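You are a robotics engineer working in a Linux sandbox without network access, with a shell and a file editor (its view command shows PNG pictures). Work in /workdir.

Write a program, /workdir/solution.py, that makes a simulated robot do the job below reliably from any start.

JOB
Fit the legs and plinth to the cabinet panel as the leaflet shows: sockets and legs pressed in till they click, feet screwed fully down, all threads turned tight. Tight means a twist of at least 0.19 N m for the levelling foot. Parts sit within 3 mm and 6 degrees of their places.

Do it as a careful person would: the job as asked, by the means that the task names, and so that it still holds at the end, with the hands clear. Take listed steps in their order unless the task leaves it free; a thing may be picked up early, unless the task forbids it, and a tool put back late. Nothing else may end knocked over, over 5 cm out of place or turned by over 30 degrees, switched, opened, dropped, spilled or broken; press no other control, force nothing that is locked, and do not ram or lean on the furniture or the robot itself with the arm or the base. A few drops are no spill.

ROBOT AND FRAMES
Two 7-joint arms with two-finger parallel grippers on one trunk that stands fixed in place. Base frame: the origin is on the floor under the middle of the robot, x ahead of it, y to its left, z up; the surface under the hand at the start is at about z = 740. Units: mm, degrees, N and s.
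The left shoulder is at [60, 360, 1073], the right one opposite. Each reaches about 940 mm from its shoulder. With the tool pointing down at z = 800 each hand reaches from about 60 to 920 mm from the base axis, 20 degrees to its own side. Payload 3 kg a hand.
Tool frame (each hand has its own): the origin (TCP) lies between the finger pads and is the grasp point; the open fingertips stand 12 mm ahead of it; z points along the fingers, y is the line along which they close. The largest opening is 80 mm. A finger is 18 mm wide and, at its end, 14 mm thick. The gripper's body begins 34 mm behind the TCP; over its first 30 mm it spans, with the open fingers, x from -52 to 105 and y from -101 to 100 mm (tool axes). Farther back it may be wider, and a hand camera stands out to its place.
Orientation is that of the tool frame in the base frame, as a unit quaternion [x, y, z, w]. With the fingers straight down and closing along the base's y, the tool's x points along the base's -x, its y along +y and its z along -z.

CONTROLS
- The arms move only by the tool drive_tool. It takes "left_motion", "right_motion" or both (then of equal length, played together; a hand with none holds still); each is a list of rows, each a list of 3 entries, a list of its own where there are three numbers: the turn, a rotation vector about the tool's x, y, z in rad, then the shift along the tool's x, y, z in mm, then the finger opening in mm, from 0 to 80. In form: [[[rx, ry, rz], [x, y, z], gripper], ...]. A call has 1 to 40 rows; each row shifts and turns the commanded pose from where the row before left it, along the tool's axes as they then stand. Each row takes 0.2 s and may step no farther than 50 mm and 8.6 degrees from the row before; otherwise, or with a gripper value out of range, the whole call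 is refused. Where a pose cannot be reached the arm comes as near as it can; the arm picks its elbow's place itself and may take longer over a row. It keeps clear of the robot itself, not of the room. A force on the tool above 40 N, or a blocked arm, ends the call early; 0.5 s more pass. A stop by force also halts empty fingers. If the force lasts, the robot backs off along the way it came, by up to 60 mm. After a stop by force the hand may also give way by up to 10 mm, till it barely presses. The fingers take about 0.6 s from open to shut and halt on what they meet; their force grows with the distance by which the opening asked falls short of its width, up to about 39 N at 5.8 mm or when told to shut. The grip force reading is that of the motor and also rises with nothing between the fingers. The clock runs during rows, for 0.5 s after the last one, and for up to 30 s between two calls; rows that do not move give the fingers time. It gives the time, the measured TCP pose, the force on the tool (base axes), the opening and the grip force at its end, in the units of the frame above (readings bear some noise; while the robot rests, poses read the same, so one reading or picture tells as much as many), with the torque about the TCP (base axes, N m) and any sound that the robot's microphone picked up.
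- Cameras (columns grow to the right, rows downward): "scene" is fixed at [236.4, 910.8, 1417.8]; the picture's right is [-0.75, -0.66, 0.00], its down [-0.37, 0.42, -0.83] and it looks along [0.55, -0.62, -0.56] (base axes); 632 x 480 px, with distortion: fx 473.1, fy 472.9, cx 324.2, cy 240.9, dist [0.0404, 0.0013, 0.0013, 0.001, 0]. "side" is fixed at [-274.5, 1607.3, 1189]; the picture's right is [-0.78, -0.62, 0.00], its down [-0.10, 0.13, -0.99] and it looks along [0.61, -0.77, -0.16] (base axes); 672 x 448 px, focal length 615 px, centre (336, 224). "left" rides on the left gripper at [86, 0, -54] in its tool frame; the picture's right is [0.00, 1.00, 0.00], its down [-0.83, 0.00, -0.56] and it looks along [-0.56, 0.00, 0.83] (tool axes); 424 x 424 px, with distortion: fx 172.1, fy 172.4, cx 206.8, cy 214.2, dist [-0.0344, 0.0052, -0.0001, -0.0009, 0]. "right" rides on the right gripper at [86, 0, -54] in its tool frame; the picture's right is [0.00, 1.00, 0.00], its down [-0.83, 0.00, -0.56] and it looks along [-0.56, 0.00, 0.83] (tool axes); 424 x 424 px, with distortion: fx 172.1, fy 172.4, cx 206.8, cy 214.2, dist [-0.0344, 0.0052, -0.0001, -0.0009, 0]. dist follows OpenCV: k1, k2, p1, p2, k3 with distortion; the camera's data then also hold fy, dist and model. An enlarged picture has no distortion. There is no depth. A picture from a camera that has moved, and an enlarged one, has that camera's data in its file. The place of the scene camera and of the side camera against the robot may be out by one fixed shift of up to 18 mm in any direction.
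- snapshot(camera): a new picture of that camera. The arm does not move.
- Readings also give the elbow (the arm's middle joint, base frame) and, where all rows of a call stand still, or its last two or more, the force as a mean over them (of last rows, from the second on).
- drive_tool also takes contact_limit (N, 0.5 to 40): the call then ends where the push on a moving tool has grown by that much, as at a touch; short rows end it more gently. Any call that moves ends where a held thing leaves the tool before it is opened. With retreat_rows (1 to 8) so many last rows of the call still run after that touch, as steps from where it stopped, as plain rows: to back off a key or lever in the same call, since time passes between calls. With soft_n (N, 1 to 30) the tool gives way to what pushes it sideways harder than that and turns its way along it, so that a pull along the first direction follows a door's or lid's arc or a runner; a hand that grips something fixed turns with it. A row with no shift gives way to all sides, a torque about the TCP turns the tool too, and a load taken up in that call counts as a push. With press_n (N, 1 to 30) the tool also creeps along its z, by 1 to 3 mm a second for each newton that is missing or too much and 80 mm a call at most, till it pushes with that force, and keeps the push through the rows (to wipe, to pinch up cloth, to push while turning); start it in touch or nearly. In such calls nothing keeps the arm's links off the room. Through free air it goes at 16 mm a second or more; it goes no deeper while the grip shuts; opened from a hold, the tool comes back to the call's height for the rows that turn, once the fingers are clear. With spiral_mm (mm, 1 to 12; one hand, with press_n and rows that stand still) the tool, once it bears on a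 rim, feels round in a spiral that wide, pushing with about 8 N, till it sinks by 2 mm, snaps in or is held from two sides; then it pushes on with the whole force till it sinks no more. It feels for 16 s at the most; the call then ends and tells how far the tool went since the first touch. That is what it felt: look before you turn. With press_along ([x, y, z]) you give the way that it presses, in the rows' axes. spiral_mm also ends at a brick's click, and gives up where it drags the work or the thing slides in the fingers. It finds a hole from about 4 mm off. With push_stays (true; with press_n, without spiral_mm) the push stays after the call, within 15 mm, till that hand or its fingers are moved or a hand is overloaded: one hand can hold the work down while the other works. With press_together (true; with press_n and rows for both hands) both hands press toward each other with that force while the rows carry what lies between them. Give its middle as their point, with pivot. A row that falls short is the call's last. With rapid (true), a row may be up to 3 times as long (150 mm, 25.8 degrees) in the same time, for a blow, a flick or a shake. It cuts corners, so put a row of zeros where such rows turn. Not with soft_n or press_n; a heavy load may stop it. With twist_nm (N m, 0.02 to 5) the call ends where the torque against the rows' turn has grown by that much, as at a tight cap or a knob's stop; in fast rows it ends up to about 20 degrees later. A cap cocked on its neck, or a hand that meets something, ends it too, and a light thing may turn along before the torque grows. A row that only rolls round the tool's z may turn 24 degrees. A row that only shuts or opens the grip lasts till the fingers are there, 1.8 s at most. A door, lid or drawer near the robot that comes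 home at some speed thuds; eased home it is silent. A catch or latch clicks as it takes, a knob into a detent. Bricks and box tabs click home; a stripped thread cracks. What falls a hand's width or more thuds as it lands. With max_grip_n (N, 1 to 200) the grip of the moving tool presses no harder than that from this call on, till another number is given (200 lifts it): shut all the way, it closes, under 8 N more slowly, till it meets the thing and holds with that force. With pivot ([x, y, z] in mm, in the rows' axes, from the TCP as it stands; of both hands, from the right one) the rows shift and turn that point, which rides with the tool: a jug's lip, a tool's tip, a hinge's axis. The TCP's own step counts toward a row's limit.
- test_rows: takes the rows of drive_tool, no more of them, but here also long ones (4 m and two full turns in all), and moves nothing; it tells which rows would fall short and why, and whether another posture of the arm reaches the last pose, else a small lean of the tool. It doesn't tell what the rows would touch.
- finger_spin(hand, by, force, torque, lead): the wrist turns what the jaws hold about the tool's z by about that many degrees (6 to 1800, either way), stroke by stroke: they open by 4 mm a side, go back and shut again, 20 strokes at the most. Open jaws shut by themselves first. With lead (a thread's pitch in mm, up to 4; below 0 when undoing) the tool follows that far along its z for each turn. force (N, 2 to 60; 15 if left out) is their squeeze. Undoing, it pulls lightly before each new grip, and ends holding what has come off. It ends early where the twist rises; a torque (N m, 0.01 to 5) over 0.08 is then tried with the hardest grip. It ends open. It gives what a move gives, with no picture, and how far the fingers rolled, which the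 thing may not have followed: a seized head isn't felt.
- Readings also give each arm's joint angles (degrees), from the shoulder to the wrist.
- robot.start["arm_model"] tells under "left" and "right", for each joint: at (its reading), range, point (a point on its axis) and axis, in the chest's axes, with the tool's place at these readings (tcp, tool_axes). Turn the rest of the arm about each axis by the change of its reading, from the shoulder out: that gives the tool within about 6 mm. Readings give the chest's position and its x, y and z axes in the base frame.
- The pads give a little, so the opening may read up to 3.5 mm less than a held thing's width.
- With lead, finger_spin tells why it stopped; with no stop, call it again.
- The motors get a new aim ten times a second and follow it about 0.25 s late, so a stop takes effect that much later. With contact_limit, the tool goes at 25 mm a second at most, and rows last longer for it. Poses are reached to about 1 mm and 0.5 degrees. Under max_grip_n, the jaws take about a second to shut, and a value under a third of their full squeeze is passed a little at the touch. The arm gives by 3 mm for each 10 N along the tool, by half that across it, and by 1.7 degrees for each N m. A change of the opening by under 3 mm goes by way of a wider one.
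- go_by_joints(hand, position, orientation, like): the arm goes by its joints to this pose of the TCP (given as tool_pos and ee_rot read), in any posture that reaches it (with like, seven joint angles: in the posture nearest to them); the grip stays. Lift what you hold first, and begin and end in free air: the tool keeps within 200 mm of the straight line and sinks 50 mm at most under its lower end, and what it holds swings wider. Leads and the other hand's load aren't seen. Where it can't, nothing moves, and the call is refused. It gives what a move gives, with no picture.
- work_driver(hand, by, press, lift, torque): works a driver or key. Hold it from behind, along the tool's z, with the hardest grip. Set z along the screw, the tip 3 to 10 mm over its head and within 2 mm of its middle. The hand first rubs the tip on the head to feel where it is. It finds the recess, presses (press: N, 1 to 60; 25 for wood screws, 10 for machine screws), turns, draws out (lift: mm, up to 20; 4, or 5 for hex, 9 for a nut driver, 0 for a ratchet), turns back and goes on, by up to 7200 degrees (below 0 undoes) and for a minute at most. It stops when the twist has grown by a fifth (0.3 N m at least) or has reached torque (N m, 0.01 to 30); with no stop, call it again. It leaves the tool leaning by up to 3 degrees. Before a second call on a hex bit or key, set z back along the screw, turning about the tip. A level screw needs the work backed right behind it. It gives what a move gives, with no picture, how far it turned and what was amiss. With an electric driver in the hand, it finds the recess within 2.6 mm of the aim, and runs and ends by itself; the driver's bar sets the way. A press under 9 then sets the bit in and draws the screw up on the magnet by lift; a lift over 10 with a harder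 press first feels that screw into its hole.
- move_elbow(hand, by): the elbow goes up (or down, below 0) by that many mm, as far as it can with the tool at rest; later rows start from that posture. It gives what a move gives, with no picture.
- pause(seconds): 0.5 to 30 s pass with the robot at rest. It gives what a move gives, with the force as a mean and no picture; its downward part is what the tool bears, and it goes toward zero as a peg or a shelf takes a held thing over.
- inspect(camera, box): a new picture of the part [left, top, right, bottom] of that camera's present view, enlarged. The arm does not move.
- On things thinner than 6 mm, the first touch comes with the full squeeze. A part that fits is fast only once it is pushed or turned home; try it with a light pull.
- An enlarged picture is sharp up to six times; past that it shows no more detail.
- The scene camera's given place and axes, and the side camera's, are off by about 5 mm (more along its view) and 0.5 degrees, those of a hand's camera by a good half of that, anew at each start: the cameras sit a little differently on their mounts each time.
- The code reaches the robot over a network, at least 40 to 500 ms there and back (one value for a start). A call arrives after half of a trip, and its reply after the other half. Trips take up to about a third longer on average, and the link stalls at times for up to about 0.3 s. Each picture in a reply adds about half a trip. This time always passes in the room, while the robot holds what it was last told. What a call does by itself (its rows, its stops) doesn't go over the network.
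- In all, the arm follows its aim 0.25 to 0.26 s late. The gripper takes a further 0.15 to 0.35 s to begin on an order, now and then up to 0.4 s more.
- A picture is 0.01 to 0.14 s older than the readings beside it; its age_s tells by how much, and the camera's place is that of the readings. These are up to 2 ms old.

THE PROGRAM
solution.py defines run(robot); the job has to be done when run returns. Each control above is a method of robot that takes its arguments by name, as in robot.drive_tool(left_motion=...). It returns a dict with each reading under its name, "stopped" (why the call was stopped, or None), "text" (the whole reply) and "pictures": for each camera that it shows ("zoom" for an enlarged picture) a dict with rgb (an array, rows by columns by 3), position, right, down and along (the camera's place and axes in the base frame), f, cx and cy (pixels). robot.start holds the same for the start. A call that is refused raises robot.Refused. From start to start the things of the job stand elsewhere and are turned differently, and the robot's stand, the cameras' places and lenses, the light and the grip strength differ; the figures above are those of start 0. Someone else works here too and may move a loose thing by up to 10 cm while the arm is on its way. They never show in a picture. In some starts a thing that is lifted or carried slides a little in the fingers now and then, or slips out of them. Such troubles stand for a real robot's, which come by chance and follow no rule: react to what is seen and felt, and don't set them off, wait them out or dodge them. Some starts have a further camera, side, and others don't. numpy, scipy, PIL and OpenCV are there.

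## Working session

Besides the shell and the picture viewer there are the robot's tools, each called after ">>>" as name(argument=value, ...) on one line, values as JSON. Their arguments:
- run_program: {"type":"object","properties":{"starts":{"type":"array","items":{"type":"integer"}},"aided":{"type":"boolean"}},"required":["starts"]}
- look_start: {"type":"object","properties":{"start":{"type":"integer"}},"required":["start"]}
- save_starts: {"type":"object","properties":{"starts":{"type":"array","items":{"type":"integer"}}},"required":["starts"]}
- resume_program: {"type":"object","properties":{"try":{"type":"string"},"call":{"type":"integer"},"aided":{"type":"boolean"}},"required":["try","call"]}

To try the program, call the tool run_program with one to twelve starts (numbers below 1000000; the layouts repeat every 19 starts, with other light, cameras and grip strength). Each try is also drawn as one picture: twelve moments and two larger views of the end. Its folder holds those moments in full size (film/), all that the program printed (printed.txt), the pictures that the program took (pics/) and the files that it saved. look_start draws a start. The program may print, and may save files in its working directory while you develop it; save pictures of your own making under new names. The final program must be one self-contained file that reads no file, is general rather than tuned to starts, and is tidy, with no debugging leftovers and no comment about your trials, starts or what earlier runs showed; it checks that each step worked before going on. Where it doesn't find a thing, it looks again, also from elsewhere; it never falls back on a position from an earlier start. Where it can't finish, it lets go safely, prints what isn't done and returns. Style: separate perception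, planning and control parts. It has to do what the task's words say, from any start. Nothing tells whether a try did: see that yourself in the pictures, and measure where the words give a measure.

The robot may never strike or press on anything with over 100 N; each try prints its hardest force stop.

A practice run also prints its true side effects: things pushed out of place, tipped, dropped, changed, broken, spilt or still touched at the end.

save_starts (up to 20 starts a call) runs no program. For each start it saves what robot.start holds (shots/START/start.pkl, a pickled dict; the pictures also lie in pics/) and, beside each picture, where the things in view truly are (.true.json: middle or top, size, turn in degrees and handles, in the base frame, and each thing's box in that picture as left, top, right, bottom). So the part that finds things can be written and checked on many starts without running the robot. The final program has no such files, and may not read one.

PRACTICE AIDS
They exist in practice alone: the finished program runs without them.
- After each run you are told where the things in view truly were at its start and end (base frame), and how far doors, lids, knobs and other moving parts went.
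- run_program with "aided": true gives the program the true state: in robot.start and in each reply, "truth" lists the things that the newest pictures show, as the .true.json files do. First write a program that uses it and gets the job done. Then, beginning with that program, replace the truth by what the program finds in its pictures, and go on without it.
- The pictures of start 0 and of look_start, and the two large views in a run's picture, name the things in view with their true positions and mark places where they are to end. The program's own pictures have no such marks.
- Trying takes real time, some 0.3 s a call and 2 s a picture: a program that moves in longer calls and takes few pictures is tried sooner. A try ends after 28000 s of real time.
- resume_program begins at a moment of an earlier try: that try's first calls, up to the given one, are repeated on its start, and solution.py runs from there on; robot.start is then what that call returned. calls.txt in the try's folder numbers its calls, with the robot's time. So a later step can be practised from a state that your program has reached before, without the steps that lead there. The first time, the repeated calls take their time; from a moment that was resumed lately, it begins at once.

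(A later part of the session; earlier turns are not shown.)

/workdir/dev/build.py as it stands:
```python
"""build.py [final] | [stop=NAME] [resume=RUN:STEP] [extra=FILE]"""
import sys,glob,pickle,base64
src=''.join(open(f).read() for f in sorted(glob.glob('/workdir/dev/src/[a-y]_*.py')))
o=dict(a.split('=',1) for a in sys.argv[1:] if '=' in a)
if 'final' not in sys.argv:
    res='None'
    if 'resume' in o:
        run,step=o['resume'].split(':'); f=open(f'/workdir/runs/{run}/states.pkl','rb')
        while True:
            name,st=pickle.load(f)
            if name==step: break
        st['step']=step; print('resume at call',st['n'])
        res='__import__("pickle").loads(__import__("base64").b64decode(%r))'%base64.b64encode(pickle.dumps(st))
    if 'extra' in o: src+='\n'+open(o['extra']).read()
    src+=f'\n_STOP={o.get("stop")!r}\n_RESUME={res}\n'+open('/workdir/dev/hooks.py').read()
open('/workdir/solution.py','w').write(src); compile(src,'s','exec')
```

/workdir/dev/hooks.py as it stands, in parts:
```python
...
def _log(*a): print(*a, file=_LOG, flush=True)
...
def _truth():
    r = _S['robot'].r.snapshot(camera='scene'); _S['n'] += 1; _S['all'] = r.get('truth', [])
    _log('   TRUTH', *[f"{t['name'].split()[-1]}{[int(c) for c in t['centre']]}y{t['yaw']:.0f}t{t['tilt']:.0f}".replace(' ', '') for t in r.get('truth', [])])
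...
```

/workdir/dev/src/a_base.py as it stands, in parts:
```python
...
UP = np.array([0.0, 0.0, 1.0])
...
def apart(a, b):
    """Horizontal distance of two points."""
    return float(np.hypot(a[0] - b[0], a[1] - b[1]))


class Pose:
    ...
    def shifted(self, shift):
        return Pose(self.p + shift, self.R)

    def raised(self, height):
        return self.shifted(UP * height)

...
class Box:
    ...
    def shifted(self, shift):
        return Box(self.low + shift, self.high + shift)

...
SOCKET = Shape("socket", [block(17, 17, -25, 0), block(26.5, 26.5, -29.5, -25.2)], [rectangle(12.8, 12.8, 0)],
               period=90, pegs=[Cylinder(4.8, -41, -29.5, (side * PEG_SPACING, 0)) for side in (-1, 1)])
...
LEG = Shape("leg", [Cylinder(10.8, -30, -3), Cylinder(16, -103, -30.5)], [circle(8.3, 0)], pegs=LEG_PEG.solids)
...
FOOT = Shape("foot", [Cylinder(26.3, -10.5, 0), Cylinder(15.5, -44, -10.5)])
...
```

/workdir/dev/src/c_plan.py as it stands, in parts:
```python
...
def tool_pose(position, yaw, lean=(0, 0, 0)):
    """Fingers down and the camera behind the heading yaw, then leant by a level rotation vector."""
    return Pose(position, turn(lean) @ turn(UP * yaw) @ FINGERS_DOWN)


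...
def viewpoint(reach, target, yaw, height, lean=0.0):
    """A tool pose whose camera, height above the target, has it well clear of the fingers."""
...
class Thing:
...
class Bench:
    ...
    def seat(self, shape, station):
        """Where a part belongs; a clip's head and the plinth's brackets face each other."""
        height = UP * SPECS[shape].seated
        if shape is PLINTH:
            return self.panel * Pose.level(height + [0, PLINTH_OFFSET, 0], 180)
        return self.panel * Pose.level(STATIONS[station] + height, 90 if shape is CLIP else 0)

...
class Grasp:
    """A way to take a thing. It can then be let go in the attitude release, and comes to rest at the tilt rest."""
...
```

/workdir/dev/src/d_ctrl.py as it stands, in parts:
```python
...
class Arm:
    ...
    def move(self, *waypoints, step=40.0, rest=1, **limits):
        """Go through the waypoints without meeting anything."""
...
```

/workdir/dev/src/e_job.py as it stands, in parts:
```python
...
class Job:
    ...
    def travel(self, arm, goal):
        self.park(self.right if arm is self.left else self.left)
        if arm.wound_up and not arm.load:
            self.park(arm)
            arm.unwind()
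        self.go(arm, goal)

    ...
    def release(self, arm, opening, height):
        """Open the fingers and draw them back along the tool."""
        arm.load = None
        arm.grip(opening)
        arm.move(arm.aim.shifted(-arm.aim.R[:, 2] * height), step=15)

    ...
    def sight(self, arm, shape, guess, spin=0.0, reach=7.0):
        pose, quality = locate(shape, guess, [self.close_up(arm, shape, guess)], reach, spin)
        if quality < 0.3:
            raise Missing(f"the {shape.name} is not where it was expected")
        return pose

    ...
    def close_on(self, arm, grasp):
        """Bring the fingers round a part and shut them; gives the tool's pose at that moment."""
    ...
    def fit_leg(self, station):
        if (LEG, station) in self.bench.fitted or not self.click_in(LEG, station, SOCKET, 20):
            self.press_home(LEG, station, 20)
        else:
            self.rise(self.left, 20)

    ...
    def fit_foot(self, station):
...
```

```bash
cd /workdir && awk '/===== foot 4/,/===== foot 2/' runs/043_start161/log.txt | cut -c1-190 | tail -20; awk '/===== the plinth/,/END/' runs/043_start161/log.txt | cut -c1-170
```

```text
 405 l n5 [630.3 -50.9 777.9] y-36 l0.0 e[ 0.6 -0.1 -2.3] a0.3 F[ 0.8  1.  -0.2] w74.2 j[22,52,16,-19] 6 
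 406 l n2 [630.3 -50.9 777.9] y-36 l0.0 e[ 0.6  0.4 -1.9] a0.3 F[-0.3  0.   0.2] w53.1 j[22,52,17,-19] 
 407 l n3 [630.3 -50.9 797.9] y-36 l0.0 e[ 0.3 -0.2 -3.3] a0.3 F[ 0.   0.9 -0.4] w53.1 j[22,50,17,-18] 
 408   locate_held foot [630.56 -50.63 803.01] d[0.4  0.12 0.08] yaw-0.0 dang0.5 tilt0.4 q0.66 est-true [0.7  0.41 0.01] yaw -7.0 truetilt 0
 409 l n19 [587.2 133.3 977.1] y7 l0.0 e[ 1.2 -0.6 -1.1] a0.1 F[ 0.5 -0.7 -0.5] w53.1 j[11,11,12,-3] 4 
 410   locate_held foot [588.31 133.16 984.28] d[ 0.46  0.51 -0.05] yaw43.1 dang0.3 tilt0.2 q0.67 est-true [1.33 0.24 0.28] yaw -6.9 truetilt 0
 411   locate leg [586.42 132.97 890.93] d[-0.2  -0.25  0.  ] yaw178.1 dang0.0 tilt0.0 q0.59 est-true [ 1.42  0.97 -0.57] yaw -2.9 truetilt 0
 412 l n4 [586.5 132.5 949.2] y7 l0.3 e[-0.2  0.7 -2. ] a0.2 F[ 0.4 -0.2 -0.7] w53.1 j[11,13,12,-3] 
 413 l n2 [586.5 132.5 939.2] y7 l0.3 e[-1.3  0.6  0.3] a0.2 F[-0.2  1.2  0.1] w53.1 j[11,14,12,-3] 
 414 l n2 [586.5 132.5 933.2] y7 l0.3 e[0.7 1.3 0.2] a0.2 F[0.4 0.3 0.3] w53.1 j[12,15,12,-4] 
 415 l n2 [586.5 132.5 930.2] y7 l0.3 e[-0.1  0.2 -0.4] a0.2 F[ 0.1 -0.5 -0.3] w53.1 j[12,15,12,-4] 
 416 l n16 [586.5 132.5 907.2] y7 l0.3 e[-0.2 -0.2  1.1] a0.2 F[-0.7  0.3  1.1] w53.1 j[12,17,12,-5] 7 row 16 (left hand): CONTACT
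   spin the twist at the wrist rose to the torque asked for ['fingers rolled: 1076.0', 'strokes: 8'] [585.4, 133.2, 899.4]
 418 l n2 [585.4 133.2 899.4] y-112 l0.8 e[0. 0. 0.] a0.0 F[ 0.1 -0.1  0.1] w79.7 j[-2,20,26,-12] 
 419 l n3 [585.4 133.6 929.4] y-112 l0.8 e[ 0.1 -0.8  0.8] a0.0 F[-1.  -1.3  0.4] w79.7 j[-3,16,27,-9] 
 420 l n4 [586.4 133.  933.5] y-92 l0.0 e[-0.5 -0.4  1.2] a0.2 F[-0.8  1.1  0.1] w79.7 j[0,16,24,-9] 
 421 l n2 [586.4 133.  933.5] y-92 l0.0 e[-0.5 -0.3  1.2] a0.2 F[ 0.  -0.1  0.2] w0.0 j[0,16,24,-9] 
 422 l n17 [586.4 133.  913.4] y-92 l0.0 e[ 0.5 -0.1  6.5] a0.2 F[-0.1  0.   0.6] w0.0 j[0,17,24,-10] 5 row 16 (left hand): CONTACT
 423 l n4 [586.4 133.  964.9] y-92 l0.0 e[-1.1 -1.3 -0.4] a0.2 F[-0.7  0.5  0.2] w0.0 j[0,13,25,-7] 
===== foot 2 call 423 clock 1202.7 cpu 76
===== the plinth call 462 clock 1385.5 cpu 80
 463 l n39 [795.   99.2 977.7] y88 l10.0 e[-1.1  0.2  1.1] a0.2 F[0.1 0.3 0.1] w0.0 j[23,57,-3,-7] 
 464   locate clip [794.87 125.87 805.93] d[-1.05 -0.45  0.  ] yaw-90.4 dang1.5 tilt0.0 q0.48 est-true [-0.18 -0.13 -0.07] yaw 0.6 truetilt 0
 465 l n8 [585.1 106.  977.7] y88 l10.0 e[-1.6  0.2  1.6] a0.1 F[-0.1 -0.4  0.6] w0.0 j[45,14,-18,-6] 
 466   locate clip [584.82 134.86 805.93] d[-1.21  1.69  0.  ] yaw-90.5 dang1.3 tilt0.0 q0.52 est-true [-0.26  0.86 -1.07] yaw 1.5 truetilt 1
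   PICK right plinth [ 732. -210.  816.] final
 467 l n18 [ 600.  700. 1040.] y-0 l0.0 e[ 1.2  1.5 -1.3] a0.3 F[ 0.2 -0.7 -0.6] w0.0 j[1,22,-38,14] 
 468 r n12 [ 732.2 -210.   933.6] y-0 l0.0 e[1.2 1.  1. ] a0.3 F[-0.1  0.3 -0.8] w50.4 j[35,36,-28,19] 
 469   locate plinth [ 733.67 -209.81  885.6 ] d[1.48 0.18 0.  ] yaw-0.0 dang0.1 tilt0.0 q0.76 est-true [ 1.67  0.19 -0.4 ] yaw -0.0 truetilt 0
 470 r n3 [ 732.2 -209.8  913.6] y-0 l0.0 e[-0.4 -0.1  0.2] a0.3 F[ 0.4  0.6 -0.1] w50.4 j[35,37,-27,20] 
 471 r n3 [ 732.2 -209.8  902.6] y-0 l0.0 e[-1.3 -0.3 -1.4] a0.2 F[-0.1  0.4  0.6] w50.4 j[36,39,-28,21] 
 472 r n2 [ 732.2 -209.8  902.6] y-0 l0.0 e[-1.2 -0.3 -0.3] a0.2 F[-0.9  0.3 -0.3] w50.4 j[36,38,-28,21] 
 473 r n7 [ 732.2 -209.8  869.6] y-0 l0.0 e[-0.1 -1.8 -0.2] a0.4 F[-0.5  0.3 -0.6] w50.4 j[35,42,-27,22] 6 
 474 r n2 [ 732.2 -209.8  869.6] y-0 l0.0 e[-0.1 -0.9 -0.3] a0.3 F[0.1 0.7 0.5] w12.0 j[35,42,-26,23] 
 475 r n3 [ 732.2 -209.8  889.6] y-0 l0.0 e[-1.  -1.8 -1. ] a0.3 F[ 0.   1.3 -3.6] w12.0 j[35,40,-27,22] 
 476   locate_held plinth [ 733.36 -211.03  904.54] d[ 2.01  0.6  -0.25] yaw-0.1 dang0.5 tilt0.3 q0.51 est-true [ 2.73  0.09 -0.45] yaw -0.1 truetilt 0
 477 r n21 [686.4  52.4 911.7] y-2 l0.1 e[-1.3 -0.5 -2.3] a0.3 F[ 1.  -0.8 -3.9] w12.0 j[49,49,-23,19] 4 
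 478 l n16 [ 695.9  271.8 1064.2] y-92 l30.0 e[-0.1  0.7  0.5] a0.4 F[-1.3 -0.7  0.1] w0.0 j[11,18,-12,36] 
 479   locate socket [796.8  125.81 788.13] d[ 0.88 -0.51  0.  ] yaw178.1 dang0.0 tilt0.0 q0.50 est-true [ 1.8  -0.19 -0.37] yaw 0.1 truetilt 0
 480   locate socket [586.61 132.03 788.13] d[ 0.58 -1.14  0.  ] yaw178.1 dang0.0 tilt0.0 q0.58 est-true [ 1.61 -0.97 -0.37] yaw 0.1 truetilt 1
   watch [686.78  51.78 926.21] [ 1.53 -0.08  0.61] [-0.   -0.17 -0.  ] est-true [ 1.82 -0.07  0.21] yaw -0.3 truetilt 0
 482 r n4 [685.7  72.5 911.1] y-2 l0.1 e[ 1.9 -0.3  0.6] a0.3 F[ 0.1 -0.8 -3.5] w12.0 j[49,52,-22,19] 
 483 r n2 [686.   78.5 911.1] y-2 l0.1 e[-0.3  0.3 -0.2] a0.3 F[ 0.3  0.3 -3.2] w12.0 j[49,52,-22,19] 
 484 r n2 [686.1  82.5 911.1] y-2 l0.1 e[ 0.8 -0.8 -0.2] a0.2 F[ 0.4  0.2 -2.9] w12.0 j[49,53,-22,19] 
   watch [687.86  81.65 927.47] [-0.72  0.04 -0.24] [-0.    0.05 -0.  ] est-true [ 1.84 -0.34 -0.53] yaw -0.3 truetilt 0
 486 r n2 [687.1  88.4 909.4] y-2 l0.0 e[-0.  -0.   0.8] a0.6 F[ 0.  -2.8 -3.7] w12.0 j[48,54,-22,19] 
 487 r n20 [687.1  88.4 879.4] y-2 l0.0 e[ 0.2 -0.9  2. ] a0.2 F[ 1.2 -1.5 -3. ] w12.0 j[48,56,-21,19] 6 
   watch [688.8   87.49 897.8 ] [ 0.57  0.   -0.17] [0.   0.05 0.  ] est-true [ 1.86  0.35 -0.2 ] yaw -0.3 truetilt 0
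 489 r n2 [687.1  87.5 879.4] y-2 l0.0 e[ 0.2 -0.2  2. ] a0.2 F[ 0.  -1.1  0. ] w12.0 j[48,56,-21,19] 
   watch [688.77  87.25 897.84] [-0.02  0.    0.04] [-0.   -0.01  0.  ] est-true [ 1.85  0.26 -0.16] yaw -0.3 truetilt 0
 491 r n2 [687.1  87.5 879.4] y-2 l0.0 e[ 0.1 -0.3  1. ] a0.2 F[-0.3 -0.3  0.2] w29.8 j[48,56,-21,19] 
 492 r n5 [687.1  87.5 929.4] y-2 l0.0 e[ 0.  -0.2  1.7] a0.2 F[ 0.4 -0.5 -0.6] w29.8 j[49,53,-23,20] 
   watch [689.03  87.36 898.14] [0.07 0.   0.21] [-0.    0.11 -0.  ] est-true [2.03 0.36 0.14] yaw -0.5 truetilt 0
 494 l n16 [ 600.  700. 1040.] y-0 l0.0 e[-0.1  1.4  0.1] a0.1 F[0.  0.1 0. ] w0.0 j[1,21,-38,14] 
 495 r n6 [ 687.1   87.5 1000. ] y-2 l0.0 e[-0.1 -1.   1.1] a0.2 F[-0.2 -0.5  0.8] w29.8 j[48,50,-23,18] 
 496 r n16 [ 690. -480. 1040.] y-0 l0.0 e[ 2.8 -1.6  3.3] a0.3 F[ 0.   0.2 -0.7] w29.8 j[24,23,-40,16] 
!!!!! All parts are fitted.
VERDICT socket:4 1.0 tube:4 2.3 clip:2 1.7 foot:4 3.3 cabinet_plinth:1 1.7 clip yaws [-2, -1]
END call 496 clock 1475.9 cpu 97
```

```bash
cd /workdir && ls runs/043_start161/film | head -30; ls runs/043_start161/pics | grep -v 'png$' | tail -5; f=$(ls runs/043_start161/pics/*scene*.json | tail -1); echo $f; head -c 900 $f; echo; grep -h VERDICT runs/0[34]*/log.txt | grep 'foot:4' | awk '{for(i=1;i<=NF;i++) if($i=="foot:4") printf "%s ", $(i+1)}'
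```

```text
00_0s.png
01_46s.png
02_109s.png
03_167s.png
04_210s.png
05_320s.png
06_402s.png
07_595s.png
08_741s.png
09_1085s.png
10_1374s.png
11_1476s.png
534_zoom.json
537_zoom.json
539_zoom.json
542_zoom.json
546_scene.json
runs/043_start161/pics/546_scene.json
{"position": [952.8, 1130.8, 1798.8], "right": [-0.9678, 0.2517, 0.0], "down": [0.1821, 0.7002, -0.6903], "along": [-0.1738, -0.6681, -0.7235], "f": 558.1, "cx": 324.2, "cy": 240.9, "fy": 557.8, "dist": [0.0404, 0.0013, 0.0013, 0.001, 0], "model": "radial", "age_s": 0.024}
2.1 1.5 1.9 2.3 1.0 1.5 1.9 1.0 1.1 2.2 1.1 1.1 1.1 308.1 2.2 1.1 1.2 1.5 1.9 1.5 1.1 1.1 313.8 300.8 312.6 418.7 251.5 251.5 251.6 252.8 2.6 150.3 1.8 416.4 299.3 414.0 2.1 3.3 2.8 1.5 1.3 1.1 1.6 1.6 1.1 1.1 
```

```bash
cd /workdir && awk '/===== foot 2/,/===== the plinth/' runs/043_start161/log.txt | cut -c1-175; sed -n '418,420p' runs/043_start161/calls.txt | cut -c1-200; for r in runs/0[34]*; do grep -H 'locate socket.*truetilt [1-9]' $r/log.txt | cut -c1-150 | tail -1; done 2>/dev/null | head -20
```

```text
===== foot 2 call 423 clock 1202.7 cpu 76
   RELAY foot [887. -17. 762.] t0 ('R', 'y-172 l48', 53, 'play21 s3', '->', [610.0, -70.0, 784.0], 'y128 l48', 0, 0.0) 1s
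   PICK right foot [887. -17. 762.] 
 424 l n17 [ 600.  700. 1040.] y-0 l0.0 e[-0.1 -0.7  2. ] a0.4 F[ 0.4  1.3 -0.3] w0.0 j[-28,17,-5,2] 
 425 r n33 [834.5 -23.6 825.8] y-172 l48.0 e[ 3.  -0.9 -3.2] a0.1 F[-0.1 -0.3 -0.5] w74.8 j[26,64,-10,-61] 
 426   locate foot [886.21 -16.85 783.93] d[-0.96 -0.19  0.  ] yaw0.0 dang0.0 tilt0.0 q0.59 est-true [-0.79  0.15 -0.07] yaw 4.0 truetilt 0
 427 r n2 [848.3 -21.9 812.4] y-172 l48.0 e[ 0.4 -0.5 -1.3] a0.1 F[-0.4 -0.2 -0.5] w74.8 j[24,68,-7,-58] 
 428 r n3 [856.4 -20.8 805. ] y-172 l48.0 e[-0.4  0.8 -0.3] a0.1 F[-0.6 -1.3 -0.4] w74.8 j[23,71,-5,-57] 
 429 r n8 [883.3 -17.2 780.6] y-172 l48.0 e[-2.   0.  -0.1] a0.2 F[-0.2  0.5 -0.1] w74.8 j[20,85,3,-50] 6 
 430 r n2 [883.3 -17.2 780.6] y-172 l48.0 e[-2.2  0.2 -1.1] a0.4 F[-0.1  0.  -0. ] w52.4 j[20,86,3,-50] 
 431 r n3 [883.3 -17.2 800.6] y-172 l48.0 e[-2.8  0.3 -1. ] a0.4 F[-1.   0.1  0.1] w52.4 j[20,80,2,-51] 
 432 r n21 [607.  -66.1 808.5] y128 l48.0 e[ 0.  -2.6 -2.1] a0.4 F[ 0.  -0.3  0.1] w52.4 j[57,42,-21,-49] 4 
 433 r n2 [607.  -66.1 805.5] y128 l48.0 e[-0.3 -0.5 -0.8] a0.2 F[-0.8 -0.2 -0.2] w52.4 j[57,42,-21,-49] 
 434 r n2 [607.  -66.1 802.5] y128 l48.0 e[-1.2  0.7 -0.1] a0.2 F[ 0.6 -0.2 -0.8] w52.4 j[57,42,-20,-49] 
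 435 r n20 [607.  -66.1 773.5] y128 l48.0 e[-0.3  0.7  5.9] a0.2 F[-0.5  1.   0.3] w52.4 j[56,46,-20,-49] 3 row 18 (right hand): CONTACT
 436 r n2 [606.9 -66.  779.4] y128 l48.0 e[-1.2  0.7  0.2] a0.2 F[-0.   0.1  0.4] w74.3 j[56,45,-20,-49] 
 437 r n5 [579.8 -31.1 819.2] y128 l48.0 e[-1.   2.9  0.5] a0.2 F[ 0.6 -0.1  0.4] w74.3 j[60,40,-18,-47] 
   PICK left foot [610. -69. 762.] final
 438 r n25 [ 690. -480. 1040.] y-0 l0.0 e[-2.5  0.6 -1.9] a0.5 F[-0.1  0.4  0.3] w74.3 j[24,22,-40,15] 
 439 l n25 [609.7 -69.3 831.9] y-38 l0.0 e[ 0.1 -2.   1.9] a0.1 F[ 0.4  0.3 -0.2] w73.9 j[21,46,20,-19] 
 440   locate foot [609.99 -69.62 783.93] d[ 0.24 -0.32  0.  ] yaw-60.1 dang0.0 tilt0.0 q0.63 est-true [ 0.99  0.38 -0.07] yaw 3.9 truetilt 0
 441 l n3 [610.  -69.6 811.9] y-38 l0.0 e[-1.3 -1.2  2. ] a0.1 F[-0.6  0.8  0.7] w73.9 j[22,47,20,-20] 
 442 l n3 [610.  -69.6 800.9] y-38 l0.0 e[-0.2 -1.3  1.6] a0.1 F[ 0.3 -0.1 -0.1] w73.9 j[22,49,19,-20] 
 443 l n2 [610.  -69.6 800.9] y-38 l0.0 e[ 0.  -0.2  0.4] a0.1 F[-0.4 -0.3  0.6] w73.9 j[22,49,19,-20] 
 444 l n5 [610.  -69.6 777.9] y-38 l0.0 e[-0.8  0.5  0.6] a0.1 F[-0.9 -0.3 -0.7] w73.9 j[22,51,18,-21] 6 
 445 l n2 [610.  -69.6 777.9] y-38 l0.0 e[-0.8  0.6  0.7] a0.1 F[0.2 0.1 0.3] w52.8 j[22,51,18,-21] 
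 446 l n3 [610.  -69.6 797.9] y-38 l0.0 e[ 0.3 -0.1  0.2] a0.1 F[0.5 0.1 0. ] w52.8 j[22,49,19,-20] 
 447   locate_held foot [611.54 -70.01 803.35] d[ 0.5   0.26 -0.18] yaw-60.1 dang0.5 tilt0.4 q0.69 est-true [0.69 0.08 0.35] yaw 3.9 truetilt 0
 448 l n28 [590.1 274.8 980. ] y5 l0.0 e[ 0.3  1.3 -0.2] a0.4 F[ 0.2 -0.9 -0.7] w52.3 j[-2,5,11,-2] 4 
 449   locate_held foot [591.49 276.71 985.32] d[0.14 0.55 0.09] yaw-16.9 dang0.4 tilt0.6 q0.73 est-true [0.5  0.95 0.32] yaw 4.1 truetilt 1
 450   locate leg [590.67 275.1  890.93] d[-0.39  0.21  0.  ] yaw178.1 dang0.0 tilt0.0 q0.61 est-true [ 0.67  1.1  -0.57] yaw 0.1 truetilt 0
 451 l n4 [589.6 274.4 951.9] y5 l0.3 e[-0.8 -0.4 -0.7] a0.3 F[-0.4  0.1 -0.4] w52.3 j[-1,7,11,-2] 
 452 l n2 [589.6 274.4 941.9] y5 l0.3 e[-1.6 -0.2 -0. ] a0.3 F[ 0.4  0.2 -0.4] w52.3 j[-1,8,10,-2] 
 453 l n2 [589.6 274.4 935.9] y5 l0.3 e[-1.3  0.9  0.4] a0.3 F[-0.3  0.  -1.4] w52.3 j[-1,9,10,-2] 
 454 l n2 [589.6 274.4 932.9] y5 l0.3 e[0.  0.5 0.7] a0.3 F[ 0.6 -0.4 -0.9] w52.3 j[-1,9,10,-2] 
 455 l n16 [589.6 274.4 909.9] y5 l0.3 e[ 0.7 -0.6  2.4] a0.3 F[-0.4  0.7 -0.2] w52.3 j[-1,12,10,-3] 7 
   spin the twist at the wrist rose to the torque asked for ['fingers rolled: 1092.0', 'strokes: 8'] [589.8, 274.2, 902.9]
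 457 l n2 [589.8 274.2 902.9] y-165 l0.7 e[0. 0. 0.] a0.0 F[0.1 0.1 0.2] w80.0 j[-28,16,37,-15] 
 458 l n3 [590.2 274.2 932.9] y-165 l0.7 e[-1.3 -0.5 -0.6] a0.1 F[-0.6 -0.5  0.4] w80.0 j[-30,12,39,-11] 
 459 l n4 [590.7 275.1 933.5] y178 l0.0 e[-0.5  0.   0.3] a0.3 F[ 1.  -0.3  0.3] w80.0 j[-32,12,41,-12] 
 460 l n2 [590.7 275.1 933.5] y178 l0.0 e[-0.4 -0.1  0.4] a0.4 F[-0.  -0.2  0.2] w0.0 j[-32,12,41,-12] 
 461 l n17 [590.7 275.1 913.4] y178 l0.0 e[-0.7  1.1  6.5] a0.3 F[ 0.7 -0.9  0.6] w0.0 j[-31,14,40,-13] 5 row 14 (left hand): CONTACT
 462 l n4 [590.7 275.1 964.9] y178 l0.0 e[-0.7  2.2 -1. ] a0.4 F[-0.2  0.4  0.4] w0.0 j[-33,8,42,-7] 
===== the plinth call 462 clock 1385.5 cpu 80
418 1192.2 s drive_tool
419 1193.5 s drive_tool
420 1195.1 s drive_tool
runs/031_start134/log.txt: 324   locate socket [745.3  767.05 779.14] d[-0.15 -0.33  0.  ] yaw98.0 dang0.3 tilt25.6 q0.63 est-true [-0.95  0.36  0.65]
runs/031_start136/log.txt: 243   locate socket [815.02 388.86 782.94] d[-0.71 -0.83  0.  ] yaw80.9 dang1.0 tilt22.7 q0.44 est-true [-1.06 -1.03  2.03]
runs/033_start149/log.txt: 158   locate socket [743.62 336.21 755.86] d[ 0.22 -0.7   0.  ] yaw85.9 dang1.4 tilt111.7 q0.60 est-true [-0.67  0.19  0.43
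runs/042_start154/log.txt: 234   locate socket [797.08 128.51 788.14] d[-0.38  0.87  0.  ] yaw178.3 dang0.0 tilt0.0 q0.47 est-true [ 1.08  0.51 -0.36]
runs/042_start156/log.txt: 743   locate socket [599.08 135.31 788.02] d[ 0.19 -0.42  0.  ] yaw-175.3 dang0.0 tilt0.0 q0.48 est-true [ 0.08 -0.69 -0.48
runs/043_start161/log.txt: 480   locate socket [586.61 132.03 788.13] d[ 0.58 -1.14  0.  ] yaw178.1 dang0.0 tilt0.0 q0.58 est-true [ 1.61 -0.97 -0.37]
runs/043_start162/log.txt: 505   locate socket [798.51 123.15 787.95] d[-1.1  -3.21  0.  ] yaw177.9 dang0.0 tilt0.0 q0.52 est-true [ 1.51  0.15 -0.55]
runs/043_start169/log.txt: 260   locate socket [594.37 278.58 788.01] d[0.79 0.02 0.  ] yaw178.0 dang0.0 tilt0.0 q0.47 est-true [ 0.37  0.58 -0.49] ya
```

```bash
cd /workdir && cat > dev/x_lean.py <<'E'

# experiment: measure the lean of the legs and push them upright
def _measure(self, station, side):
    arm, bench = self.left, self.bench
    foot, socket = bench.seat(FOOT, station), bench.seat(SOCKET, station)
    self.travel(arm, viewpoint(arm.reach, socket.p + UP * 60, side, 210, 10))
    f = self.sight(arm, FOOT, foot); s = self.sight(arm, SOCKET, socket)
    _log('   LEAN', station, side, (f.p - s.p)[:2])
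    return f, s
def _exp(self):
    arm = self.left
    _truth()
    for station in (3, 1):
        for side in (0, 90):
            f, s = _measure(self, station, side)
    for push in (1.0, 1.0):
        f, s = _measure(self, 3, 0)
        tool = tool_pose(f.p - UP * 6, 0)
        arm.opening = 74.0
        self.travel(arm, tool.raised(40))
        self.close_on(arm, Grasp(Thing(FOOT, f), tool))
        arm.move(arm.aim.shifted((s.p - f.p) * [1, 1, 0] * push), step=1, rest=2)
        _truth()
        self.release(arm, 74, 40)
        _truth()
    f, s = _measure(self, 3, 0)
Job.fit_plinth = _exp
E
python dev/build.py resume=043_start161:"the plinth" extra=dev/x_lean.py; sed -n '462,466p' runs/043_start161/calls.txt
```

```text
resume at call 462
462 1385.5 s drive_tool
463 1395.3 s drive_tool
464 1395.5 s inspect
465 1400.8 s drive_tool
466 1401.0 s inspect
```

>>> resume_program(try="043_start161", call=462, aided=true)

```text
start 161: the program ran to its end; ended at 1015 s after 13 calls; force stops 0; side effects: none; picture: runs/044_start161/film.png
truly, at the start (base frame, mm): cabinet bottom panel middle [717.0, 208.0, 749.0], turned -101.0 degrees; plinth clip middle [634.0, -14.0, 749.0], turned -93.0 degrees; plinth clip middle [616.0, -117.0, 749.0], turned -91.0 degrees; cabinet plinth middle [732.0, -207.0, 816.0], turned -90.0 degrees; leg socket middle [611.0, 430.0, 767.0], turned -90.0 degrees; leg tube middle [613.0, 530.0, 806.0], turned -90.0 degrees; levelling foot middle [718.0, -20.0, 762.0], turned -92.0 degrees; leg socket middle [695.0, 430.0, 767.0], turned -90.0 degrees; leg tube middle [689.0, 530.0, 806.0], turned -90.0 degrees; levelling foot middle [696.0, -131.0, 762.0], turned -105.0 degrees; leg socket middle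 [779.0, 430.0, 767.0], turned -90.0 degrees; leg tube middle [765.0, 530.0, 806.0], turned -90.0 degrees; levelling foot middle [792.0, -14.0, 762.0], turned -84.0 degrees; leg socket middle [863.0, 430.0, 767.0], turned -90.0 degrees; leg tube middle [841.0, 530.0, 806.0], turned -90.0 degrees; levelling foot middle [887.0, -17.0, 762.0], turned -94.0 degrees
truly, at the end (base frame, mm): cabinet bottom panel middle [692.0, 191.0, 749.0], turned 178.0 degrees; plinth clip middle [634.0, -14.0, 749.0], turned -93.0 degrees; plinth clip middle [616.0, -117.0, 749.0], turned -91.0 degrees; cabinet plinth middle [732.0, -207.0, 816.0], turned -90.0 degrees; leg socket middle [586.0, 132.0, 768.0], turned -2.0 degrees; leg tube middle [796.0, 125.0, 830.0], turned -92.0 degrees; levelling foot middle [718.0, -20.0, 762.0], turned -92.0 degrees; leg socket middle [800.0, 267.0, 768.0], turned 178.0 degrees; leg tube middle [800.0, 268.0, 831.0], turned -92.0 degrees; levelling foot middle [696.0, -131.0, 762.0], turned -105.0 degrees; leg socket middle [590.0, 274.0, 768.0], turned 178.0 degrees; leg tube middle [586.0, 132.0, 830.0], turned -89.0 degrees; levelling foot middle [792.0, -14.0, 762.0], turned -84.0 degrees; leg socket middle [796.0, 126.0, 768.0], turned 178.0 degrees; leg tube middle [590.0, 274.0, 830.0], turned -92.0 degrees; levelling foot middle [887.0, -17.0, 762.0], turned -94.0 degrees
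the plinth: the left arm did not get through
the plinth: the left arm did not get through
the plinth: the left arm did not get through
the plinth: the left arm did not get through
the plinth: the left arm did not get through
the plinth: the left arm did not get through
the plinth: the left arm did not get through
the plinth: the left arm did not get through
clearing the left hand: the left arm did not get through
Not done: the plinth
```

```bash
cd /workdir && cat > dev/x_lean.py <<'E'

# experiment: measure the lean of a leg and push it upright
def _measure(self, station, side):
    arm, bench = self.left, self.bench
    foot, socket = bench.seat(FOOT, station), bench.seat(SOCKET, station)
    self.travel(arm, viewpoint(arm.reach, socket.p + UP * 60, side, 210, 10))
    f = self.sight(arm, FOOT, foot); s = self.sight(arm, SOCKET, socket)
    _log('   LEAN', station, side, (f.p - s.p)[:2])
    return f, s
def _tr(tag):
    T = _S['robot'].r.snapshot(camera='scene').get('truth', []); st = _S['job'].bench.seat(LEG, _S['st']).p
    _log('   TR', tag, *[f"{t['name'].split()[-1]}{t['centre']}t{t['tilt']}" for t in T if apart(t['centre'], st) < 20 or 'panel' in t['name']])
def _shove(self, station, shift):
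    arm = self.left
    f, s = _measure(self, station, 0)
    tool = tool_pose(f.p - UP * 6, 0)
    arm.opening = 74.0
    self.travel(arm, tool.raised(40))
    self.close_on(arm, Grasp(Thing(FOOT, f), tool)); _tr('gripped')
    arm.move(arm.aim.shifted((s.p - f.p) * [1, 1, 0] if shift is None else shift), step=1, rest=3)
    _tr(f'moved {shift}')
    self.release(arm, 74, 40)
    _tr('released')
def _exp(self):
    station = _S['st'] = next(k for s, k in self.bench.fitted)
    self.fit_leg(station); _tr('leg'); self.fit_foot(station); _tr('foot')
    for shift in ((0, 4, 0), None, (0, -5, 0), None, (4, 0, 0), None):
        _shove(self, station, None if shift is None else np.array(shift, float))
    _measure(self, station, 0)
_steps0 = Job.steps
def _few(self):
    yield from list(_steps0(self))[:4]
    yield 'exp', functools.partial(_exp, self)
Job.steps = _few
E
python dev/build.py extra=dev/x_lean.py
```

```text
(no output)
```

>>> run_program(starts=[161], aided=true)

```text
start 161: the program ran to its end; ended at 752 s after 319 calls; force stops 0; side effects: unit socket0 on the floor; unit leg0 on the floor; unit foot0 on the floor; picture: runs/045_start161/film.png
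truly, at the start (base frame, mm): cabinet bottom panel middle [717.0, 208.0, 749.0], turned -101.0 degrees; plinth clip middle [634.0, -14.0, 749.0], turned -93.0 degrees; plinth clip middle [616.0, -117.0, 749.0], turned -91.0 degrees; cabinet plinth middle [732.0, -207.0, 816.0], turned -90.0 degrees; leg socket middle [611.0, 430.0, 767.0], turned -90.0 degrees; leg tube middle [613.0, 530.0, 806.0], turned -90.0 degrees; levelling foot middle [718.0, -20.0, 762.0], turned -92.0 degrees; leg socket middle [695.0, 430.0, 767.0], turned -90.0 degrees; leg tube middle [689.0, 530.0, 806.0], turned -90.0 degrees; levelling foot middle [696.0, -131.0, 762.0], turned -105.0 degrees; leg socket middle [779.0, 430.0, 767.0], turned -90.0 degrees; leg tube middle [765.0, 530.0, 806.0], turned -90.0 degrees; levelling foot middle [792.0, -14.0, 762.0], turned -84.0 degrees; leg socket middle [863.0, 430.0, 767.0], turned -90.0 degrees; leg tube middle [841.0, 530.0, 806.0], turned -90.0 degrees; levelling foot middle [887.0, -17.0, 762.0], turned -94.0 degrees
truly, at the end (base frame, mm): cabinet bottom panel middle [676.0, 192.0, 749.0], turned 176.0 degrees; plinth clip middle [634.0, -14.0, 749.0], turned -93.0 degrees; plinth clip middle [616.0, -117.0, 749.0], turned -91.0 degrees; cabinet plinth middle [732.0, -207.0, 816.0], turned -90.0 degrees; leg socket middle [393.0, 271.0, 27.0], turned -154.0 degrees; leg tube middle [420.0, 215.0, 27.0], turned -11.0 degrees; levelling foot middle [444.0, 165.0, 27.0], turned -154.0 degrees; leg socket middle [695.0, 430.0, 767.0], turned -90.0 degrees; leg tube middle [689.0, 530.0, 806.0], turned -90.0 degrees; levelling foot middle [696.0, -131.0, 762.0], turned -105.0 degrees; leg socket middle [779.0, 430.0, 767.0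], turned -90.0 degrees; leg tube middle [765.0, 530.0, 806.0], turned -90.0 degrees; levelling foot middle [792.0, -14.0, 762.0], turned -84.0 degrees; leg socket middle [863.0, 430.0, 767.0], turned -90.0 degrees; leg tube middle [841.0, 530.0, 806.0], turned -90.0 degrees; levelling foot middle [887.0, -17.0, 762.0], turned -94.0 degrees
exp: the foot stands 1.9 mm too high
exp: the leg stands 14.3 mm too high
exp: the leg stands 9.0 mm too high
exp: the leg stands -15.0 mm too high
exp: the leg stands -14.8 mm too high
exp: the leg stands -16.9 mm too high
exp: the leg stands -15.4 mm too high
exp: the leg stands -17.1 mm too high
Not done: exp
```

```bash
cd /workdir && grep -n '=====\|!!!!!\| TR \|LEAN' runs/045_start161/log.txt | cut -c1-200; awk '/===== exp/,0' runs/045_start161/log.txt | sed -n '28,100p' | cut -c1-175
```

```text
1:===== finding the parts call 2 clock 0 cpu 2
26:===== the first socket call 34 clock 67.3 cpu 36
60:===== moving the panel call 66 clock 170.9 cpu 41
83:===== freeing the parts call 94 clock 233.9 cpu 46
84:===== exp call 94 clock 233.9 cpu 46
108:   TR leg panel[693.0, 195.0, 749.0]t0 socket[586.0, 137.0, 769.0]t1 tube[585.0, 138.0, 831.0]t1
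133:!!!!! exp: the foot stands 1.9 mm too high
153:!!!!! exp: the leg stands 14.3 mm too high
173:!!!!! exp: the leg stands 9.0 mm too high
193:!!!!! exp: the leg stands -15.0 mm too high
213:!!!!! exp: the leg stands -14.8 mm too high
233:!!!!! exp: the leg stands -16.9 mm too high
253:!!!!! exp: the leg stands -15.4 mm too high
273:!!!!! exp: the leg stands -17.1 mm too high
277:!!!!! Not done: exp
 118   locate foot [719.64 -20.08 783.71] d[1.8  0.58 0.  ] yaw0.0 dang0.0 tilt0.0 q0.61 est-true [ 1.64 -0.08 -0.29] yaw 2.0 truetilt 0
 119 l n3 [719.6 -20.1 811.7] y-30 l0.0 e[ 0.7 -0.8 -0.3] a0.3 F[ 0.8 -0.1 -0.2] w74.4 j[15,61,24,-24] 
 120 l n3 [719.6 -20.1 800.7] y-30 l0.0 e[-0.3 -0.1 -0.5] a0.3 F[-0.3  0.1 -0.6] w74.4 j[15,62,23,-24] 
 121 l n5 [719.6 -20.1 777.7] y-30 l0.0 e[ 1.3 -0.3  0.8] a0.2 F[0.3 0.1 0.8] w74.4 j[15,65,24,-27] 6 
 122 l n2 [719.6 -20.1 777.7] y-30 l0.0 e[ 1.  -0.5  0.3] a0.4 F[-0.1 -0.  -0.1] w52.4 j[15,65,24,-27] 
 123 l n3 [719.6 -20.1 797.7] y-30 l0.0 e[ 0.5 -1.6  1.5] a0.3 F[ 0.9 -0.5 -0.5] w52.4 j[15,63,24,-26] 
 124   locate_held foot [719.45 -20.63 805.17] d[0.44 0.46 0.76] yaw-0.0 dang0.2 tilt0.3 q0.69 est-true [1.54 0.42 0.17] yaw 2.0 truetilt 0
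 125 l n20 [587.1 138.2 980. ] y-2 l0.1 e[ 1.1 -0.4 -0.2] a0.5 F[-0.1 -0.3 -0.4] w52.4 j[-6,12,30,-8] 4 
 126   locate_held foot [587.41 138.33 985.6 ] d[0.43 0.51 0.58] yaw27.6 dang0.4 tilt0.1 q0.71 est-true [ 1.43  0.37 -0.4 ] yaw 1.6 truetilt 0
 127   locate leg [585.6  138.25 890.71] d[-0.21  0.03  0.  ] yaw177.9 dang0.0 tilt0.0 q0.62 est-true [ 0.6   0.25 -1.79] yaw -0.1 truetilt 1
 128 l n4 [586.4 137.7 951.4] y-2 l0.6 e[ 2.  -1.4 -0.4] a0.3 F[-0.1  0.4 -0.8] w52.4 j[-5,15,29,-10] 
 129 l n2 [586.4 137.7 941.4] y-2 l0.6 e[ 0.1 -0.1 -0.1] a0.4 F[0.3 0.3 1.4] w52.4 j[-5,15,28,-10] 
 130 l n2 [586.4 137.7 935.4] y-2 l0.6 e[-1.1  0.2  0.3] a0.3 F[ 0.5 -0.3 -0.7] w52.4 j[-5,16,28,-11] 
 131 l n2 [586.4 137.7 932.4] y-2 l0.6 e[-0.5 -0.  -0. ] a0.3 F[-1.  -1.2 -0.1] w52.4 j[-5,16,28,-11] 
 132 l n16 [586.4 137.7 909.4] y-2 l0.6 e[-0.2  0.2  2.1] a0.3 F[-0.6 -1.3 -0.5] w52.4 j[-4,18,27,-12] 7 
   spin the twist at the wrist rose to the torque asked for ['fingers rolled: 1076.0', 'strokes: 8'] [586.1, 138.2, 902.9]
 134 l n2 [586.1 138.2 902.9] y-122 l0.8 e[0. 0. 0.] a0.0 F[-0.2 -0.  -0. ] w80.0 j[-9,21,32,-16] 
 135 l n3 [586.5 138.1 932.9] y-122 l0.8 e[-0.9 -1.  -1. ] a0.0 F[-0.8 -0.4 -0.4] w80.0 j[-10,18,34,-13] 
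 136 l n5 [585.6 138.2 933.3] y-92 l0.0 e[-0.9  0.1 -0.7] a0.2 F[-0.7  0.9  0.2] w80.0 j[-6,16,30,-11] 
 137 l n2 [585.6 138.2 933.3] y-92 l0.0 e[-0.8 -0.4 -0.8] a0.1 F[-0.1 -0.  -0.1] w0.0 j[-6,16,30,-11] 
 138 l n17 [585.6 138.2 913.2] y-92 l0.0 e[ 0.4 -1.6  8. ] a0.1 F[0.2 0.1 1.3] w0.0 j[-5,18,29,-12] 5 row 13 (left hand): CONTACT
 139 l n4 [585.6 138.2 966.2] y-92 l0.0 e[-1.9 -0.4  1.9] a0.2 F[ 0.6  0.7 -0.1] w0.0 j[-7,12,30,-8] 
!!!!! exp: the foot stands 1.9 mm too high
 140 l n2 [585.6 138.2 966.2] y-92 l0.0 e[-1.9 -0.4  1.9] a0.1 F[-0.2  0.1  0.2] w12.3 j[-7,12,30,-8] 
 141 l n4 [ 585.6  138.2 1000. ] y-92 l0.0 e[-0.8 -0.8  1.4] a0.2 F[ 0.1 -0.7  0.4] w12.3 j[-7,9,31,-6] 
 142 l n16 [ 658.7  196.3 1033.7] y0 l0.0 e[ 1.2  0.2 -0.6] a0.3 F[-0.3  0.7  0.4] w12.3 j[-2,15,19,-6] 
 143   locate panel [693.54 195.5  757.71] d[ 0.7 -0.8  0. ] yaw177.3 dang0.6 tilt0.0 q0.77 est-true [ 0.54 -0.5  -0.29] yaw 0.3 truetilt 0
   TRUTH panel[693,196,749]y177t0 clip[634,-14,749]y-93t0 clip[616,-117,749]y-91t0 plinth[732,-207,816]y-90t0 socket[585,139,769]y-3t1 tube[585,138,831]y-93t1 foot[585,137,887
 145 l n9 [680. 450. 990.] y-40 l0.0 e[ 0.1  2.9 -0.8] a0.3 F[ 0.2  0.2 -0.5] w80.2 j[-20,18,13,-5] 
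 147 l n7 [780. 310. 990.] y-40 l0.0 e[ 1.5 -2.9  0.3] a0.2 F[-0.2 -0.6  0.4] w80.2 j[-8,37,17,-11] 
 149 l n8 [700. 130. 990.] y-40 l0.0 e[-0.8 -2.7  2. ] a0.3 F[ 0.4 -0.1 -0.7] w80.2 j[3,29,21,-11] 
 151 l n17 [ 600.  700. 1040.] y-0 l0.0 e[ 3.3 -0.5 -1.7] a0.3 F[ 1.3 -0.3  0.1] w80.2 j[-30,18,-3,1] 
 152 r n13 [680. -90. 990.] y-40 l0.0 e[ 0.8 -1.  -1.7] a0.3 F[-0.9  0.2  0.2] w80.0 j[22,27,2,-1] 
 154 r n6 [ 760. -190.  990.] y-40 l0.0 e[ 1.5  2.1 -2.5] a0.3 F[ 0.1  0.6 -0.5] w80.0 j[14,36,0,0] 
 156 r n6 [ 640. -200.  990.] y-40 l0.0 e[ 0.5 -3.1  0.1] a0.1 F[-0.7  0.2 -0.4] w80.0 j[15,14,0,0] 
   stock plinth[ 732 -210  885]y0t0 socket[863 430 788]y90t0 socket[695 430 788]y90t0 socket[780 430 788]y90t0 leg[841 531 868]y0t0 leg[766 530 868]y0t0 leg[690 530 868]y0t0 c
 159 r n11 [ 690. -480. 1040.] y-0 l0.0 e[-3.9 -3.9  1.9] a0.4 F[-0.8 -0.5  0.2] w80.0 j[-5,17,-7,2] 
 160 l n18 [585.7 138.6 942.8] y-3 l0.0 e[-0.8  2.9  1.4] a0.3 F[ 0.   0.8 -0.3] w80.2 j[-1,14,24,-8] 
 161 l n2 [585.7 138.6 916.8] y-3 l0.0 e[-1.1  1.1  1.3] a0.3 F[-0.4  0.4 -0.4] w80.2 j[0,17,23,-10] 
 162 l n2 [585.7 138.6 916.8] y-3 l0.0 e[-1.1  1.1  1.3] a0.3 F[-0.1 -0.  -0.1] w51.9 j[0,17,23,-10] 
 163 l n25 [585.7 138.6 887.3] y-3 l0.0 e[-0.7 -0.3 29.8] a0.7 F[ 1.9 -0.3  0.2] w51.9 j[0,17,23,-10] 20 row 10 (left hand): CONTACT
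 164 l n4 [585.7 138.6 962.1] y-3 l0.0 e[-2.8 -0.1  0.4] a0.5 F[ 0.2 -1.2 -6.4] w51.9 j[-1,12,24,-6] 
!!!!! exp: the leg stands 14.3 mm too high
 165 l n2 [585.7 138.6 962.1] y-3 l0.0 e[-2.7 -0.1  0.4] a0.3 F[ 0.2  0.1 -1.7] w63.8 j[-1,12,24,-6] 
 166 l n4 [ 585.7  138.6 1000. ] y-3 l0.0 e[-2.3 -0.8  0.2] a0.3 F[-0.6 -0.2 -0.5] w63.8 j[-1,9,25,-4] 
 167 l n6 [ 659.4  195.5 1033.7] y0 l0.0 e[-2.7 -0.9  0.8] a0.2 F[1.3 0.5 0. ] w63.8 j[-4,15,21,-6] 
 168   locate panel [683.36 193.17 757.71] d[-10.18  -2.32   0.  ] yaw176.8 dang0.5 tilt0.0 q0.69 est-true [ 0.36  0.17 -0.29] yaw -0.2 truetilt 0
   TRUTH panel[683,193,749]y177t0 clip[634,-14,749]y-93t0 clip[616,-117,749]y-91t0 plinth[732,-207,816]y-90t0 socket[572,137,771]y-3t8 tube[564,138,833]y-94t8 foot[556,138,888
 170 l n11 [ 660.  520. 1020.] y-0 l0.0 e[-2.7  0.  -1.4] a0.3 F[-0.2  0.2  0.3] w80.0 j[-22,15,8,-2] 
 172 l n7 [ 760.  380. 1020.] y0 l0.0 e[3.  0.6 0.6] a0.3 F[ 0.5  0.  -0.3] w80.0 j[-12,31,13,-8] 
 174 l n8 [ 680.  200. 1020.] y-0 l0.0 e[ 0.8 -1.4 -1.7] a0.3 F[-0.3  0.6 -0.1] w80.0 j[-1,20,18,-7] 
 176 l n15 [ 600.  700. 1040.] y-0 l0.0 e[ 0.3  2.5 -3. ] a0.3 F[ 0.7 -0.3  0.5] w80.0 j[-30,17,-2,1] 
 177 r n14 [ 660.  -20. 1020.] y-0 l0.0 e[ 1.  -0.4 -0.1] a0.4 F[-0.1 -0.2 -0.5] w80.0 j[23,28,8,-4] 
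 179 r n6 [ 740. -120. 1020.] y-0 l0.0 e[-1.5 -2.6  1.6] a0.5 F[-0.2  0.  -0.4] w80.0 j[16,33,5,-3] 
 181 r n6 [ 620. -130. 1020.] y-0 l0.0 e[-1.1 -0.8 -1.1] a0.4 F[ 0.   0.5 -0.2] w80.0 j[16,12,6,-2] 
   stock plinth[ 732 -210  885]y0t0 socket[863 430 788]y90t0 socket[695 430 788]y90t0 socket[780 430 788]y90t0 leg[841 531 868]y0t0 leg[766 530 868]y0t0 leg[690 530 868]y0t0 c
 184 r n11 [ 690. -480. 1040.] y0 l0.0 e[-1.5 -3.1  2.6] a0.3 F[ 0.2  0.1 -0.7] w80.0 j[-5,17,-7,2] 
 185 l n18 [575.  137.2 942.8] y-3 l0.0 e[ 0.6 -1.5  1.5] a0.2 F[-0.9  0.2 -0.6] w80.0 j[-2,13,26,-8] 
 186 l n2 [575.  137.2 916.8] y-3 l0.0 e[-1.3 -0.9  3.3] a0.2 F[-0.1 -0.7 -0.1] w80.0 j[-1,15,25,-10] 
 187 l n2 [575.  137.2 916.8] y-3 l0.0 e[-1.1 -0.5  3.3] a0.3 F[0.2 0.2 0. ] w45.9 j[-1,15,25,-10] 
 188 l n25 [575.  137.2 887.3] y-3 l0.0 e[ 0.3 -0.2 24.5] a0.4 F[ 0.1 -0.6 -0.8] w36.4 j[-1,16,24,-10] 20 row 8 (left hand): the held thing left the tool
 189 l n4 [575.  137.2 956.8] y-3 l0.0 e[-0.2  0.3 -0.8] a0.4 F[ 0.2 -0.7 -0.6] w0.0 j[-2,12,26,-7] 
!!!!! exp: the leg stands 9.0 mm too high
 190 l n2 [575.  137.2 956.8] y-3 l0.0 e[-0.2  0.2 -0.9] a0.4 F[-0.2 -0.3  0.3] w11.7 j[-2,12,26,-7] 
 191 l n4 [ 575.   137.2 1000. ] y-3 l0.0 e[ 0.3 -0.6  0.9] a0.4 F[ 0.1  0.1 -0.1] w11.7 j[-2,8,26,-4] 
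 192 l n6 [ 649.3  193.2 1033.7] y0 l0.0 e[-0.8 -1.  -2.1] a0.3 F[ 0.  -0.7 -0.2] w11.7 j[-5,14,22,-6] 
 193   locate panel [683.46 193.21 757.71] d[0.1  0.04 0.  ] yaw176.7 dang0.0 tilt0.0 q0.69 est-true [ 0.46  0.21 -0.29] yaw -0.3 truetilt 0
   TRUTH panel[683,193,749]y177t0 clip[634,-14,749]y-93t0 clip[616,-117,749]y-91t0 plinth[732,-207,816]y-90t0 socket[571,138,773]y-3t11 tube[559,138,834]y-94t11 foot[549,139,8
 195 l n12 [680. 590. 990.] y40 l0.0 e[-1.4 -2.2 -1.1] a0.3 F[-0.6 -0.1  1. ] w79.9 j[-25,24,5,-2] 
 197 l n7 [780. 450. 990.] y40 l0.0 e[1.9 2.9 4.4] a0.3 F[-0.4  0.4 -1. ] w79.9 j[-13,37,7,-5] 
 199 l n8 [700. 270. 990.] y40 l0.0 e[-0.7  0.5 -0.5] a0.3 F[ 0.5  0.6 -0.3] w79.9 j[-2,22,11,-5] 
 201 l n14 [ 600.  700. 1040.] y-0 l0.0 e[-1.4  0.4 -1.2] a0.3 F[ 0.6  0.5 -0.1] w79.9 j[-34,17,2,0] 
 202 r n16 [680.  50. 990.] y40 l0.0 e[-0.8 -1.1 -0.3] a0.5 F[-0.6  0.4  0.6] w80.0 j[26,41,12,-8] 
```

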